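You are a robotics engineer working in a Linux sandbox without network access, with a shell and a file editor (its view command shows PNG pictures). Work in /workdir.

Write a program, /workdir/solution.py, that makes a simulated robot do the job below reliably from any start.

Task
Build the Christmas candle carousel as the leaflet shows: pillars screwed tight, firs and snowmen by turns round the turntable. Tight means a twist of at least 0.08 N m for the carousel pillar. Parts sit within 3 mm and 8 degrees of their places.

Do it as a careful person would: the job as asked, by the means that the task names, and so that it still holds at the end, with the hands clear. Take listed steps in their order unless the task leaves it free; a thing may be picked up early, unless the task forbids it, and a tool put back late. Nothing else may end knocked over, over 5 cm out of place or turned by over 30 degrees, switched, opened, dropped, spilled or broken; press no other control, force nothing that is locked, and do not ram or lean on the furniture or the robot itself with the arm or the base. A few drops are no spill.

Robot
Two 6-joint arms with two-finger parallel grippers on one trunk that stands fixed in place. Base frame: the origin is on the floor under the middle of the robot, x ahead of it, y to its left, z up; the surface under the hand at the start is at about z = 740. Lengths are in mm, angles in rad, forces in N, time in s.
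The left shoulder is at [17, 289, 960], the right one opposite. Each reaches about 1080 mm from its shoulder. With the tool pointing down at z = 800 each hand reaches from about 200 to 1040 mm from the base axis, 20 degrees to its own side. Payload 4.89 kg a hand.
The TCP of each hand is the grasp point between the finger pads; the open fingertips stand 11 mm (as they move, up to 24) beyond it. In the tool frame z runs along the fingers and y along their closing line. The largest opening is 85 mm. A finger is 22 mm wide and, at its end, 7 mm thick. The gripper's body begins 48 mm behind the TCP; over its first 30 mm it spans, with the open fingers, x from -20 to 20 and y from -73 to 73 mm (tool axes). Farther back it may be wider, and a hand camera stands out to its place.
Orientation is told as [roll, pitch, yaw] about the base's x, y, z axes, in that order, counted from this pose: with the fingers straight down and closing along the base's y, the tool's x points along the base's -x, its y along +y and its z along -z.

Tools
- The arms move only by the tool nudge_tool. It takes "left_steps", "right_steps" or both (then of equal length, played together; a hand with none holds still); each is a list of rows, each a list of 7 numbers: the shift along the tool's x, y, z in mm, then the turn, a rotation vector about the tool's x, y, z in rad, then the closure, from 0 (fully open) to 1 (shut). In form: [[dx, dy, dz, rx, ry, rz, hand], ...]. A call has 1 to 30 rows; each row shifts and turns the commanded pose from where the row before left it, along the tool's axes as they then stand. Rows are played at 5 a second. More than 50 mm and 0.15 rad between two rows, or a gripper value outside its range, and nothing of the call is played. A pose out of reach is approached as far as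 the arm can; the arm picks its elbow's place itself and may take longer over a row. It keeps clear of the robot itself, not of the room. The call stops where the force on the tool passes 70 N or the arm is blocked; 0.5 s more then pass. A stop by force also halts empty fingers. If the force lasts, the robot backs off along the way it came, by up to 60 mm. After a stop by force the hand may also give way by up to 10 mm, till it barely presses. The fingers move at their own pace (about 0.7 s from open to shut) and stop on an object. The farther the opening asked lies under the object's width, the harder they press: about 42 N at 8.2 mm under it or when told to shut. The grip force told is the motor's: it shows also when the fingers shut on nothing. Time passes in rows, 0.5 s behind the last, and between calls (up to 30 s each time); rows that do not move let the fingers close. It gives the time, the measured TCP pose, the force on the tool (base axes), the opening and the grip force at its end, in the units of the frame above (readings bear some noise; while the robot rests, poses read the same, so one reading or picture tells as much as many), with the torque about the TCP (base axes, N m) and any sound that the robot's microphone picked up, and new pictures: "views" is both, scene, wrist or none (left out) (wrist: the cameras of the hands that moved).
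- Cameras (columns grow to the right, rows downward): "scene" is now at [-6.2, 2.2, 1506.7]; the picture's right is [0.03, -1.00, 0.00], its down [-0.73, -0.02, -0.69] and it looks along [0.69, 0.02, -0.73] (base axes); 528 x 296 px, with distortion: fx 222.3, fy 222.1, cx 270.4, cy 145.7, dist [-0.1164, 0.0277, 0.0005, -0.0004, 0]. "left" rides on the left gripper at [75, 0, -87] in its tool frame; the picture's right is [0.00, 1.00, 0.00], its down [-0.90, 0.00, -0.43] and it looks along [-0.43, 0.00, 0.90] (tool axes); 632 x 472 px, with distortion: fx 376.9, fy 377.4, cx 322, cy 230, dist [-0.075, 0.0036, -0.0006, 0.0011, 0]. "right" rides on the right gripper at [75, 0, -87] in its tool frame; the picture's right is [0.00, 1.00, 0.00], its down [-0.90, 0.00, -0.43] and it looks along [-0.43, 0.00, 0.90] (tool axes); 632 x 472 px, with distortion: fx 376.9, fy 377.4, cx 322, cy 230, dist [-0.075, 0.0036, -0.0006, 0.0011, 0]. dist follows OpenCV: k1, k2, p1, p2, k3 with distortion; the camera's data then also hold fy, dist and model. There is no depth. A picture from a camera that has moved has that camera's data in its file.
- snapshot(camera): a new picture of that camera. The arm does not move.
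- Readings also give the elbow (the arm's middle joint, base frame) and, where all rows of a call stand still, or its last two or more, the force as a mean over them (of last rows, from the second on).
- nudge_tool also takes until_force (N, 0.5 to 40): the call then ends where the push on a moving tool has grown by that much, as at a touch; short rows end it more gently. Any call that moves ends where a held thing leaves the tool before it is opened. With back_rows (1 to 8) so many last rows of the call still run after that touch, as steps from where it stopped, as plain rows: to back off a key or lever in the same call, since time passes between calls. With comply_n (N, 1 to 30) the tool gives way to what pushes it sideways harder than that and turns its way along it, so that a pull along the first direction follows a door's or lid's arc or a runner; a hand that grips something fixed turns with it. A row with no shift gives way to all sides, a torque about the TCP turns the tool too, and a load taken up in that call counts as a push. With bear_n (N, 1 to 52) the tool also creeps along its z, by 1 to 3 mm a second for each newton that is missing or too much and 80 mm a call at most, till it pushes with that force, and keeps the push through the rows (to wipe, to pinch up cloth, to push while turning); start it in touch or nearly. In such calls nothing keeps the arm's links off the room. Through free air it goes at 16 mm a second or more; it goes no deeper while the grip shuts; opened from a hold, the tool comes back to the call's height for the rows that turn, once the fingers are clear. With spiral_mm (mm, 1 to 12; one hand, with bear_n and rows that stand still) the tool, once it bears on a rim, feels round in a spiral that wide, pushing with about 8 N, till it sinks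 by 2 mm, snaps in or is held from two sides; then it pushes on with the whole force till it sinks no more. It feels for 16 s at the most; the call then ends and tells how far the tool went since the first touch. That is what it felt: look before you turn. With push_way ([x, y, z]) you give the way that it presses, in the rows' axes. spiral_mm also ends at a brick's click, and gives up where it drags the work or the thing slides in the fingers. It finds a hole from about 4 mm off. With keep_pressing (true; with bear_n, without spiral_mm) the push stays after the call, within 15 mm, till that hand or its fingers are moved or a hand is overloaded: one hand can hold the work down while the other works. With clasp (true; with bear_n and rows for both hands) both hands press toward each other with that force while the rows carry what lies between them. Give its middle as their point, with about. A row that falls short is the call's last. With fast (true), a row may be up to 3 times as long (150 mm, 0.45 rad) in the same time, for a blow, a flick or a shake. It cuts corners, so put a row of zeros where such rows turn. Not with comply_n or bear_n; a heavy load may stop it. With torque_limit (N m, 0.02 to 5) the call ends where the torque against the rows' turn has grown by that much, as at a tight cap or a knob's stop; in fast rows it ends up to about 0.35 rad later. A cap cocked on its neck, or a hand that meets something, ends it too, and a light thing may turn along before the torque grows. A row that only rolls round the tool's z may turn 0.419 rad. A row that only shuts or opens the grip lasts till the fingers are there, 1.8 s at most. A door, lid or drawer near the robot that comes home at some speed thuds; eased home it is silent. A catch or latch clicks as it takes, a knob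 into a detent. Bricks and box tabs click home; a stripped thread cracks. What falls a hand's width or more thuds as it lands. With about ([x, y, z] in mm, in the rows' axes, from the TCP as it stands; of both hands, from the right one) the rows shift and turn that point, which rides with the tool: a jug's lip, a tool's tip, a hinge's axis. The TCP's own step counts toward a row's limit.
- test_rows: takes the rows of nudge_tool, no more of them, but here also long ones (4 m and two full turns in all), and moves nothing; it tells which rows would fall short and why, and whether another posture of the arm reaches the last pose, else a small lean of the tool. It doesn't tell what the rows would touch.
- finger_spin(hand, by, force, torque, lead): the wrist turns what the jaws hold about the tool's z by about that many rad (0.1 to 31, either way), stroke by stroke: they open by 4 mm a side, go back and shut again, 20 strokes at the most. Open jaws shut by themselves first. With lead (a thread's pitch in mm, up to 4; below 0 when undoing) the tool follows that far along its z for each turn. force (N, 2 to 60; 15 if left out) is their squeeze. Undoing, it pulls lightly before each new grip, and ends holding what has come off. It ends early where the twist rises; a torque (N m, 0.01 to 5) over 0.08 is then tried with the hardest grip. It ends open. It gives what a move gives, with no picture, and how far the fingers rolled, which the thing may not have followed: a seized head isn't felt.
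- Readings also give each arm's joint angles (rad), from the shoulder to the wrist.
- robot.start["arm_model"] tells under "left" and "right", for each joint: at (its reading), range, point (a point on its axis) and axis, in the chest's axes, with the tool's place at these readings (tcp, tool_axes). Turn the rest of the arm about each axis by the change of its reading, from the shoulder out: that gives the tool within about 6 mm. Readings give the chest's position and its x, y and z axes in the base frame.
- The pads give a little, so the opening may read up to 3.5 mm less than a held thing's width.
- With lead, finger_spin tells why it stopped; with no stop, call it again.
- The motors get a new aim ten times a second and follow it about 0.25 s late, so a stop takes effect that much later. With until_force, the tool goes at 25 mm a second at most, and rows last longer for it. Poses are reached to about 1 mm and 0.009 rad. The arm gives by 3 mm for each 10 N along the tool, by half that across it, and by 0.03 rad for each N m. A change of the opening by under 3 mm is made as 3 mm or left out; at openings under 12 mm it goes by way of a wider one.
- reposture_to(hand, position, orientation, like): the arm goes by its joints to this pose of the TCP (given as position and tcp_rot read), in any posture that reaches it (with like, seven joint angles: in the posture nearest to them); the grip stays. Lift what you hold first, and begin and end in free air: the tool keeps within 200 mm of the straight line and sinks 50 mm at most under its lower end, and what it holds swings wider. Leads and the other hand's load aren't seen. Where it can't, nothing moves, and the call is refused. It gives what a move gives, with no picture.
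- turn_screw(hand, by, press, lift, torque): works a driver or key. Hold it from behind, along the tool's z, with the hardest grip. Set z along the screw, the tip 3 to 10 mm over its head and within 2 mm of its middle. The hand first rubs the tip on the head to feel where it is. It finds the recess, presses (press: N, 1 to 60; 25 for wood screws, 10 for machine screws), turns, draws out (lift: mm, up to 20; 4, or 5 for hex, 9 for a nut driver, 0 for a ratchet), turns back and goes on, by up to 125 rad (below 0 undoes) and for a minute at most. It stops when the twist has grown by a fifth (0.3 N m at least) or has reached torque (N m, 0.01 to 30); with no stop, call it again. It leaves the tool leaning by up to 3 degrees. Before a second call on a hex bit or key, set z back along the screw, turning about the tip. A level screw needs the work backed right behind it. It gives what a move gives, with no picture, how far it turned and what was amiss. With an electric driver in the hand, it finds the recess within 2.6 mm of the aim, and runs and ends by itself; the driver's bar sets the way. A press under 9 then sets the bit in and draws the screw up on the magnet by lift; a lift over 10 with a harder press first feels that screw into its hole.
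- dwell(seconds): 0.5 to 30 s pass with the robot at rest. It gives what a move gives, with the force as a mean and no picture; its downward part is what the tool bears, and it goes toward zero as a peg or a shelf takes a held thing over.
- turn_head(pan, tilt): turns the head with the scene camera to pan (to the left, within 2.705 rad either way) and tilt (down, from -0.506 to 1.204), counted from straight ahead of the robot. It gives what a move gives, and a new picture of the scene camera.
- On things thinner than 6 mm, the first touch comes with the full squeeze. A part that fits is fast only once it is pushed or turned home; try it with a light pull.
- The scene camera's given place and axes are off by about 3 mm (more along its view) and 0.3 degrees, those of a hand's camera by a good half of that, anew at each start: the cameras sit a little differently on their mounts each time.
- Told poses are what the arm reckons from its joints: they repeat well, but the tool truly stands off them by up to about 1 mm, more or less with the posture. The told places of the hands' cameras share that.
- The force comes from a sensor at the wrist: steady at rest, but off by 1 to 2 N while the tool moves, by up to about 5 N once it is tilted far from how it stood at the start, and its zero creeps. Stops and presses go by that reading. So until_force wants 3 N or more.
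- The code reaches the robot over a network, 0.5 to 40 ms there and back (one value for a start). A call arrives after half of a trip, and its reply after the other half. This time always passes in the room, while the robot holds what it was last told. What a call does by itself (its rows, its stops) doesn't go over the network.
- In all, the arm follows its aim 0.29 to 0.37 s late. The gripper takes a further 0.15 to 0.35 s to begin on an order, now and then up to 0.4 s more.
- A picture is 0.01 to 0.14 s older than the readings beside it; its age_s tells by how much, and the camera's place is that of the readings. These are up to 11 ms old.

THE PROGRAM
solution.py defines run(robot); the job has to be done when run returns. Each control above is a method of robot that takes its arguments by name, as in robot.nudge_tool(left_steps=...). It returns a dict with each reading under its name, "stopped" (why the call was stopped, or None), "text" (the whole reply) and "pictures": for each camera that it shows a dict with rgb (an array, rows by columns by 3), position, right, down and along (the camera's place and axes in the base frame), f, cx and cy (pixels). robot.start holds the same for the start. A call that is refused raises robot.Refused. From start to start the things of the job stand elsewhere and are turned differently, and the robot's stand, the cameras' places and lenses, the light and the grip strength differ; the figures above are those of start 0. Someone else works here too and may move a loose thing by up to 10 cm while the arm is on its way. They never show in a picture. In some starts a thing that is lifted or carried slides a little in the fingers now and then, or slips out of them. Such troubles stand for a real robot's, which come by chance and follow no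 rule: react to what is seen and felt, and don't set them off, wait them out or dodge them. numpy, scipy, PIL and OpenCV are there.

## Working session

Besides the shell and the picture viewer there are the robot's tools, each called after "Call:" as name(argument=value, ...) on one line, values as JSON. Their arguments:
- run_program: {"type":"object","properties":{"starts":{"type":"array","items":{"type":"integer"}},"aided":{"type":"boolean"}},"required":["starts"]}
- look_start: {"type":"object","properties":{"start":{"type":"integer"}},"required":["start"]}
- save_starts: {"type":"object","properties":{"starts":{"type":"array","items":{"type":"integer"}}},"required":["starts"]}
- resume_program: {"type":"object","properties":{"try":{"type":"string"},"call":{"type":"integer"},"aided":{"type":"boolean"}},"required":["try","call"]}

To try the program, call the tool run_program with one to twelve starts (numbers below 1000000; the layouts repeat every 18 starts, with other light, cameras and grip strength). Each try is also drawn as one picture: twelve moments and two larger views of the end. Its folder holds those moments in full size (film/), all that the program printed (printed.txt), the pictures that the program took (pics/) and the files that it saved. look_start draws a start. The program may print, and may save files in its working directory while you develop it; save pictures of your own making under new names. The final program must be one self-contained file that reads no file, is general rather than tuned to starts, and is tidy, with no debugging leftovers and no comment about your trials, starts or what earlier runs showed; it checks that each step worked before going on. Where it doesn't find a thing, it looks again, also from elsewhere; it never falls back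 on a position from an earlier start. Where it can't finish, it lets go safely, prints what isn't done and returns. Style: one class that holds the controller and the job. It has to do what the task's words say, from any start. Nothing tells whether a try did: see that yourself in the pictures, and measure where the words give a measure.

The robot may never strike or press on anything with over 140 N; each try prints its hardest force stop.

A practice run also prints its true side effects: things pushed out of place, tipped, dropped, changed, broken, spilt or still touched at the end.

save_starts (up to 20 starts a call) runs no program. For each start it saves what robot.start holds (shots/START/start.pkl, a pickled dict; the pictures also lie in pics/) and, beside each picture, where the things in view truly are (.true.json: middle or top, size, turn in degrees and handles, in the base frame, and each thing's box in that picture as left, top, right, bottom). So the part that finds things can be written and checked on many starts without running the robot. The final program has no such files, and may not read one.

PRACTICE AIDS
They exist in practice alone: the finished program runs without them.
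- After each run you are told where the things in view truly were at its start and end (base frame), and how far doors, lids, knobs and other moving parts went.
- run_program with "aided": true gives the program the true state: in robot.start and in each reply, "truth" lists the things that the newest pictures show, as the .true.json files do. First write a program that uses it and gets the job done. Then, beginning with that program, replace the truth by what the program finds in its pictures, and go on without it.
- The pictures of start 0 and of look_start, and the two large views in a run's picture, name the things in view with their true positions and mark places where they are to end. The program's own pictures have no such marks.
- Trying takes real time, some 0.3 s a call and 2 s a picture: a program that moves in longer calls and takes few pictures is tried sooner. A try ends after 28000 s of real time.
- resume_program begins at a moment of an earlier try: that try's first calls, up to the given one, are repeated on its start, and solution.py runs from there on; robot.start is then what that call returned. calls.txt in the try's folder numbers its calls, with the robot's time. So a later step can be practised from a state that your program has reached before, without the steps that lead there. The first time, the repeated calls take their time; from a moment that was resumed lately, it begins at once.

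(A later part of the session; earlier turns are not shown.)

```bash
            place = self.place_on(turntable, SOCKET * heading((first + number) * np.pi / 2), kind)
            self.persist(self.present, turntable, place, side)
            self.persist(self.mount_part, kind, place)
        for cup in sorted(circle(CUP, 8)[1::2], key=lambda offset: -placed(base, offset)[0]):
            self.persist(self.mount_part, 'candle', self.place_on(base, cup, 'candle'))
        self.persist(self.mount_part, 'bridge', self.place_on(base, np.zeros(3), 'bridge'))
        for stud in studs:
            self.persist(self.mount_part, 'finial', self.place_on(base, stud, 'finial'))
        self.persist(self.mount_part, 'fan', self.place_on(base, np.zeros(3), 'fan'))
        for hand in SIDE:
            self.park(hand)


def run(robot):
    CarouselBuilder(robot).build()
E
cat > dev/c_dbg.py <<'E'


import json, time, traceback
class Dbg(CarouselBuilder):
    def __init__(s,robot):
        super().__init__(robot); s.f=open('log.txt','w'); s.depth=0; s.truth=[]; s.n=0
        class P:
            def __getattr__(_,name):
                fn=getattr(robot,name)
                if name in('start','Refused'): return fn
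                def call(**k):
                    o=fn(**k); s.n+=1
                    if o.get('truth') and name=='snapshot': s.truth=o['truth']
                    extra=[l for l in o['text'].split('\n') if not l.startswith(('t:','left_','right_','chest','head','left joints','right joints')) and name!='snapshot' and l and 'changed by as much' not in l]
                    if extra: s.log('!!',name,str(extra)[:300])
                    return o
                return call
        s.robot=P()
    def log(s,*a):
        print(f'{s.n:4d} {s.readings["t"]:6.1f}','  '*s.depth,*[np.round(x,2).tolist() if isinstance(x,(np.ndarray,float,np.floating)) else x for x in a],file=s.f,flush=True)
    def true(s,p):
        T=[t for t in s.truth if p.kind in t['name']]
        if not T: return ''
        mid=placed(p,RINGS[p.kind][-1,0,2]/2*UP); t=min(T,key=lambda t:length(np.array(t['centre'])-mid))
        return f"true d{np.round(np.array(t['centre'])-mid,1).tolist()} z{t['foot_top_z'][0]} tilt{t['tilt']} yaw{t['yaw']}"
    def sight(s,v,p):
        a=p.foot.copy(); ok=super().sight(v,p); s.log('sight',p.kind,ok,p.foot,'moved',p.foot-a,LAST,s.true(p)); return ok
    def sight_base(s,v):
        a=s.base.foot.copy(); y=yaw_of(s.base); ok=super().sight_base(v); s.log('base',ok,s.base.foot,np.degrees(yaw_of(s.base)),'moved',s.base.foot-a,np.degrees(yaw_of(s.base)-y),LAST); return ok
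    def sight_carried(s,v,*k):
        a=s.held.foot.copy(); r=super().sight_carried(v,*k); s.log('held',s.held.kind,'d',s.held.foot-a,'up',np.round(s.held.axes[:,2],3).tolist(),'w',s.readings[s.held.hand+'_width'],LAST,s.true(s.carried())); return r
    def sight_turntable(s,v,t,sw):
        a=t.foot.copy(); y=yaw_of(t); super().sight_turntable(v,t,sw); s.log('sockets',t.foot-a,np.degrees(wrap(yaw_of(t)-y)),np.degrees(yaw_of(t)),LAST,s.true(t))
    def settle(s,h,point,it):
        n=s.n; super().settle(h,point,it); p,A=s.tool(h); s.log('settle',s.n-n,point-p-A@it)
    def sink(s,h,spec):
        r=super().sink(h,spec); s.log('sink',s.held.kind,r,'seat',spec.seat,'entry',spec.entry,s.readings[h+'_force']); return r
    def twist(s,sw,spec,angle,pace,**k):
        r=super().twist(sw,spec,angle,pace,**k)
        if angle>0: s.log('twist',angle,np.array(r,float),s.readings[sw.hand+'_force'],s.readings[sw.hand+'_ft_torque'])
        return r
    def torque(s,h):
        r=super().torque(h); s.log('torque',r,s.readings[h+'_force']); return r
    def plan(s,*a):
        t=time.time(); r=super().plan(*a); s.log('plan',a[0].kind,a[0].foot,r and (r.hand,r.tilt,r.offset,round(r.worth,1),np.round([r.take[3],r.put[3]],2).tolist()),time.time()-t); return r
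    def plan_sweep(s,*a):
        r=super().plan_sweep(*a); s.log('sweep',r.hand,r.tilt,r.low,r.high); return r
    def take_stock(s,v):
        r=super().take_stock(v); s.log('stock',len(v),r,[(p.kind[:4],*np.round(p.foot[:2]).astype(int).tolist()) for p in s.loose],len(s.clutter)); return r
    def calibrate(s,h):
        r=super().calibrate(h); s.log('calib',h,s.mount[h][:3],s.mount[h][3:]*1e3,s.base.foot,LAST); return r
    def persist(s,step,*a):
        def wrapped(*a):
            s.log('STEP',step.__name__,a[0] if a and isinstance(a[0],str) else ''); s.depth+=1
            try: return step(*a)
            except Setback as e: s.log('SETBACK',e); raise
            finally: s.depth-=1
        return super().persist(wrapped,*a)
LAST={}
def spy(name):
    fn=globals()[name]
    def g(*a,**k):
        r=fn(*a,**k); LAST.clear() if name!='fit_sockets' else 0; LAST[name[4:7]]=round(float(r.support),2); return r
    globals()[name]=g
for n in('fit_outline','fit_cups','fit_sockets'): spy(n)
def run(robot):
    b=Dbg(robot)
    try: b.build()
    except Exception as e:
        b.log('FAILED',traceback.format_exc()[-900:]); print('FAILED',repr(e))
    b.log('END')
E
cat > dev/mk.sh <<'E'
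cd /workdir; if [ "$1" = final ]; then cat dev/a_head.py dev/b_class.py > solution.py; else cat dev/a_head.py dev/b_class.py dev/c_dbg.py > solution.py; fi; python3 -c "import solution"
E
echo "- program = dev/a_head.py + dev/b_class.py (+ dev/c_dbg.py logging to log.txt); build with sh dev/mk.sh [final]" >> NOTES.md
sh dev/mk.sh
cat > dev/off.py <<'E'
import json,glob,cv2,numpy as np,sys,time
exec(open('/workdir/dev/a_head.py').read()+open('/workdir/dev/b_class.py').read())
np.set_printoptions(precision=2,suppress=True,linewidth=160)
def pic(f):
    f=f.replace('.png',''); d=json.load(open(f+'.json')); d['rgb']=cv2.imread(f+'.png')[...,::-1].copy(); return d
COL={'table':(90,50,20),'red':(0,0,255),'green':(0,220,0),'white':(255,255,255),'brown':(20,70,140),'wood':(120,200,230),'brass':(0,255,255)}
def classes(v):
    im=np.zeros(v.rgb.shape,np.uint8)
    for k,c in COL.items(): im[v.masks[k]>.5]=c
    return im
def sheet(ims,cols,f,sc=1):
    ims=[cv2.resize(i,None,fx=sc,fy=sc,interpolation=cv2.INTER_AREA if sc<1 else cv2.INTER_CUBIC) for i in ims]
    H=max(i.shape[0] for i in ims); W=max(i.shape[1] for i in ims)
    ims=[np.pad(i,((0,H-i.shape[0]),(0,W-i.shape[1]),(0,0))) for i in ims]
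    while len(ims)%cols: ims.append(np.zeros_like(ims[0]))
    cv2.imwrite(f,np.vstack([np.hstack(ims[i:i+cols]) for i in range(0,len(ims),cols)]))
def tool_of(v):
    Rc=np.array([[0,1,0],[-.90,0,-.43],[-.43,0,.90]]).T; u,_,vt=np.linalg.svd(Rc); A=v.told_R@(u@vt).T
    return v.told_p-A@np.array([75.7,-.6,-87.2]),A
def load(f,w=85,e=np.zeros(6)):
    v=make_view(pic(f),e,np.ones(3,np.float32)); v.camera=f.replace('.png','').split('_')[-1]
    if 'scene' not in f: hide_fingers(v,*tool_of(v),w)
    return v
def thing_of(t,z=0):
    k=[k for k in PARTS if k in t['name']][0]
    return Bag(kind=k,foot=np.r_[t['centre'][:2],t['foot_top_z'][0]+z],axes=turn(UP*np.radians(t['yaw'])))
def overlay(v,r,size=40):
    uv=project(v,placed(r,outline(v,r)[0])); c=((uv.min(0)+uv.max(0))/2).astype(int); size=max(size,int((uv.max(0)-uv.min(0)).max()/2+20)); k=280/size
    M=np.array([[k,0,-(c[0]-size)*k],[0,k,-(c[1]-size)*k]],float)
    im=cv2.warpAffine(np.clip(255*(v.rgb/255)**.7,0,255).astype(np.uint8)[...,::-1].copy(),M,(560,560),flags=cv2.INTER_CUBIC)
    for q in uv: cv2.circle(im,tuple(np.round(M@np.r_[q,1]).astype(int).tolist()),1,(255,0,255),-1)
    return im[::-1,::-1].copy()
def stub():
    st={'t':0}
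    for h,s in SIDE.items(): st.update({h+'_position':[480,500*s,1080],h+'_tcp_rot':[0,0,0],h+'_width':85})
    return CarouselBuilder(Bag(start=st))
E
cat > dev/plantest.py <<'E'
exec(open('/workdir/dev/off.py').read())
import pickle
for s in map(int,sys.argv[1:]):
    d=f'/workdir/runs/011_start{s}/'; J=json.load(open(d+'log.json')); fs=[f for f in sorted(glob.glob(d+'pics/*.png')) if '000_' not in f]
    b=stub(); g=table_grid((250,-200),(900,200)); b.front=g[np.flatnonzero(bare_table([load(fs[-1])],g).mean(1)>.5)[0],0,0]
    t0=time.time(); miss=b.take_stock([load(f) for f in fs[:-1]]); T=[thing_of(t) for t in J['truth']]
    print('==',s,b.front,miss,'err',max(min(length((p.foot-t.foot)[:2]) for t in T if t.kind==p.kind) for p in b.loose+[b.base]).round(1),np.degrees(wrap(yaw_of(b.base)-yaw_of(T[0]),np.pi)).round(1),len(b.clutter),len(b.room),round(time.time()-t0,1))
    base=b.base; out=[]
    def mount(kind,place):
        goal=b.seat_of(kind,place); sp=PARTS[kind]; drop=sp.entry-sp.seat; t0=time.time()
        for part in sorted((p for p in b.loose if p.kind==kind),key=lambda p:length(p.foot-goal.foot)):
            pl=b.plan(part,goal,drop)
            if pl: break
        b.loose=[p for p in b.loose if p is not part]; r=''
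        if pl:
            A=hand_axes(pl.take[3],pl.take[4]); held=Bag(kind=kind,foot=(part.foot-pl.take[:3])@A,axes=A.T@part.axes)
            st=b.route(pl.hand,within_reach(pl.hand,raised(pl.take,35))[0],within_reach(pl.hand,raised(pl.put,drop+20))[0],sp.width,balls_of(held)); r='NOROUTE' if st is None else f'h{st[1][2]-pl.take[2]:.0f}'+'v'*(len(st)-4)
        out.append(f"{kind[:4]}:"+(f"{pl.hand[0]}{pl.tilt},{pl.worth:.0f},{r}" if pl else 'NONE')+f"({time.time()-t0:.0f}s)")
        goal.place=place; b.mounted.append(goal); return goal
    studs=sorted((STUD*heading(a) for a in (0.,np.pi)),key=lambda o:-placed(base,o)[0])
    for st in studs:
        p=mount('pillar',b.place_on(base,st,'pillar')); w=b.plan_sweep(p,5.4); out.append(f'[{w.hand[0]}{w.tilt},{w.high-w.low:.1f}]'); p.foot[2]-=4
    tt=mount('turntable',b.place_on(base,np.zeros(3),'turntable')); side=b.loading_side(tt); w=b.plan_sweep(tt,1.62); out.append(f'[{w.hand[0]}{w.tilt},{w.high-w.low:.1f}] side{np.degrees(wrap(side)):.0f}')
    for n,k in enumerate(('snowman','fir')*2):
        tt.axes=turn((side-n*np.pi/2)*UP)
        for p in b.mounted: p.foot=placed(p.place.host,p.place.offset)
        mount(k,b.place_on(tt,SOCKET*heading(n*np.pi/2),k))
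    for c in sorted(circle(CUP,8)[1::2],key=lambda o:-placed(base,o)[0]): mount('candle',b.place_on(base,c,'candle'))
    mount('bridge',b.place_on(base,np.zeros(3),'bridge'))
    for st in studs: mount('finial',b.place_on(base,st,'finial'))
    mount('fan',b.place_on(base,np.zeros(3),'fan')); print(' '.join(out),flush=True)
E
(OMP_NUM_THREADS=1 python3 dev/plantest.py 18 19 20 21 > /tmp/p1.txt 2>&1 &) ; OMP_NUM_THREADS=1 python3 dev/plantest.py 22 23 26 27 35 > /tmp/p2.txt 2>&1; cat /tmp/p1.txt /tmp/p2.txt
```

```text
== 18 450.0 [] err 3.4 0.6 1054 36469 11.0
pill:l0,23,h50(0s) [r0,5.4] pill:l0,23,h70v(0s) [r0,5.4] turn:r0,24,h200(1s) [r0,1.6] side166 snow:l0.4,19,h53(1s) fir:r0.3,19,h53v(1s) snow:l0.4,18,h253(2s) fir:r0.4,19,h53v(2s) cand:r0,21,h161v(3s) cand:r0.2,20,h51(1s) cand:l0.2,22,h161(1s) cand:r0.1,23,h161(1s) brid:r0,20,h251(0s) fini:r0.2,18,h207(1s) fini:l0,19,h262(1s) fan:l0.2,24,h251(0s)
== 19 500.0 [] err 658.1 -0.1 1567 40843 9.1
pill:l0,24,h50(0s) [l0,5.4] pill:l0.15,23,h70(0s) [r0,5.4] turn:r0.15,23,h200(1s) [l0,1.6] side176 snow:r0.3,18,h253(3s) fir:l0.4,19,h53(1s) snow:r0.4,19,h253(3s) fir:r0.4,19,h253(3s) cand:l0,21,h251(3s) cand:r0,19,h201(1s) cand:l0.2,22,h51(0s) cand:r0.2,23,h51(0s) brid:l0,19,h251(0s) fini:l0,19,h207(1s) fini:r0,19,h207(1s) fan:l0.2,24,h251(0s)
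== 20 450.0 [] err 401.0 0.7 1564 41205 8.5
pill:l0.15,23,h70(0s) [l0,4.6] pill:l0,24,h70(0s) [l0,5.4] turn:r0.15,23,h50(1s) [l0,1.6] side-92 snow:r0.4,17,h53(1s) fir:r0.4,18,h53(1s) snow:r0.4,18,h53(1s) fir:r0.4,19,h73(2s) cand:l0.2,20,h251(4s) cand:r0.2,21,h51(1s) cand:l0.2,22,h201(1s) cand:r0.2,22,h51(1s) brid:l0,21,h251(0s) fini:l0.2,19,h232(1s) fini:l0,19,h207(1s) fan:l0.2,24,h251(0s)
== 21 447.5 [] err 6.5 -0.1 1119 41549 8.1
pill:l0,23,h50(0s) [l0,5.4] pill:l0,24,h70(0s) [l0,5.4] turn:r0,23,h200(1s) [l0,1.6] side-83 snow:r0.4,18,h53(1s) fir:r0.4,18,h73(2s) snow:r0.4,18,h53v(1s) fir:r0.3,18,h128(1s) cand:r0.2,21,h51(1s) cand:l0.1,21,h201v(2s) cand:r0.1,22,h161(1s) cand:l0.2,22,h201(1s) brid:NONE(0s) fini:l0,19,h207(1s) fini:r0,19,h207(1s) fan:l0.2,24,h251(0s)
== 22 445.0 [] err 301.2 -0.3 1040 39090 11.2
pill:l0,23,h70(0s) [l0,5.4] pill:l0,23,h95(0s) [l0,5.4] turn:r0,23,h200(1s) [l0,1.6] side178 snow:r0.3,18,h253(3s) fir:r0.4,19,h253(3s) snow:NONE(0s) fir:r0.4,19,h53v(2s) cand:l0.2,21,h201(2s) cand:l0,21,h201(2s) cand:l0.2,22,h161(1s) cand:r0.2,23,h51(0s) brid:r0,21,h251(0s) fini:l0,19,h207(1s) fini:l0,19,h232(1s) fan:l0.2,24,h251(0s)
== 23 550.0 [] err 337.6 -1.0 1526 36719 9.4
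pill:l0,23,h70(0s) [l0,5.4] pill:l0.15,23,h70v(0s) [r0,5.4] turn:r0.3,22,h200(1s) [r0,1.6] side-180 snow:r0.4,19,h253(3s) fir:r0.4,19,h253(1s) snow:r0.4,19,h53v(3s) fir:r0.4,19,h73(2s) cand:l0.1,19,h251(2s) cand:r0.1,20,h161(1s) cand:l0.2,22,h51(1s) cand:r0.2,22,h51(0s) brid:l0,20,h251(0s) fini:l0.2,17,h207(1s) fini:l0.2,18,h232(0s) fan:l0.2,24,h251(0s)
== 26 542.5 [] err 5.0 0.2 1677 41648 9.4
pill:l0.6,20,h70(0s) [r0.6,2.2] pill:l0.15,23,h50(0s) [r0,5.4] turn:r0.3,22,h200(1s) [r0.15,1.6] side-108 snow:r0.4,18,h53(1s) fir:r0.4,18,h53(1s) snow:r0.4,18,h53(1s) fir:r0.4,19,h53(1s) cand:l0.6,11,h251(4s) cand:r0.3,21,h71(1s) cand:l0.2,21,h201(1s) cand:r0.2,22,h51(1s) brid:NONE(0s) fini:r0.5,14,h232(1s) fini:r0,19,h207(1s) fan:r0.35,22,h251(0s)
== 27 502.5 [] err 5.4 0.7 1673 41125 9.1
pill:l0,23,h50(0s) [l0,5.4] pill:l0,24,h70v(0s) [r0,5.4] turn:r0.15,23,h200(1s) [l0,1.6] side178 snow:r0.3,19,h73(1s) fir:r0.4,19,h253(3s) snow:r0.3,19,h73(2s) fir:r0.4,19,h73v(2s) cand:l0.2,21,h201(1s) cand:l0,21,h201(1s) cand:l0.2,22,h161(1s) cand:r0.2,23,h51(0s) brid:r0,20,h251(0s) fini:r0.2,16,h207(1s) fini:l0.2,18,h207(0s) fan:l0.2,24,h251(0s)
== 35 597.5 [] err 3.9 -0.5 1687 38512 8.2
pill:l0.15,23,h50(0s) [l0,5.4] pill:l0.3,22,h70v(0s) [r0.15,2.5] turn:r0.45,22,h200(1s) [l0.15,1.6] side173 snow:r0.5,16,h253(3s) fir:l0.4,19,h53(1s) snow:r0.4,17,h253(2s) fir:r0.4,19,h53v(2s) cand:NONE(2s) cand:NONE(2s) cand:l0.2,22,h161(1s) cand:r0.2,22,h51(1s) brid:NONE(0s) fini:l0.2,18,h207(1s) fini:r0.6,12,h207(0s) fan:l0.2,24,h251(0s)
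```

```bash
cd /workdir && wc -l dev/*.py && cat dev/mk.sh
```

```text
   540 dev/a_head.py
   666 dev/b_class.py
    43 dev/ba0.py
    29 dev/base0.py
    39 dev/c1.py
    71 dev/c_dbg.py
    32 dev/col.py
    29 dev/e1.py
    32 dev/e2.py
    19 dev/e3.py
    24 dev/e4.py
    30 dev/e5.py
    36 dev/e6.py
    32 dev/e7.py
    64 dev/geo.py
    56 dev/k0.py
    14 dev/mo.py
    11 dev/mont.py
    36 dev/off.py
    31 dev/plantest.py
    43 dev/prof.py
    13 dev/side.py
    58 dev/v0.py
    37 dev/v1.py
    62 dev/v2.py
   153 dev/v3.py
    40 dev/vis0.py
    65 dev/x0.py
  2305 total
cd /workdir; if [ "$1" = final ]; then cat dev/a_head.py dev/b_class.py > solution.py; else cat dev/a_head.py dev/b_class.py dev/c_dbg.py > solution.py; fi; python3 -c "import solution"
```

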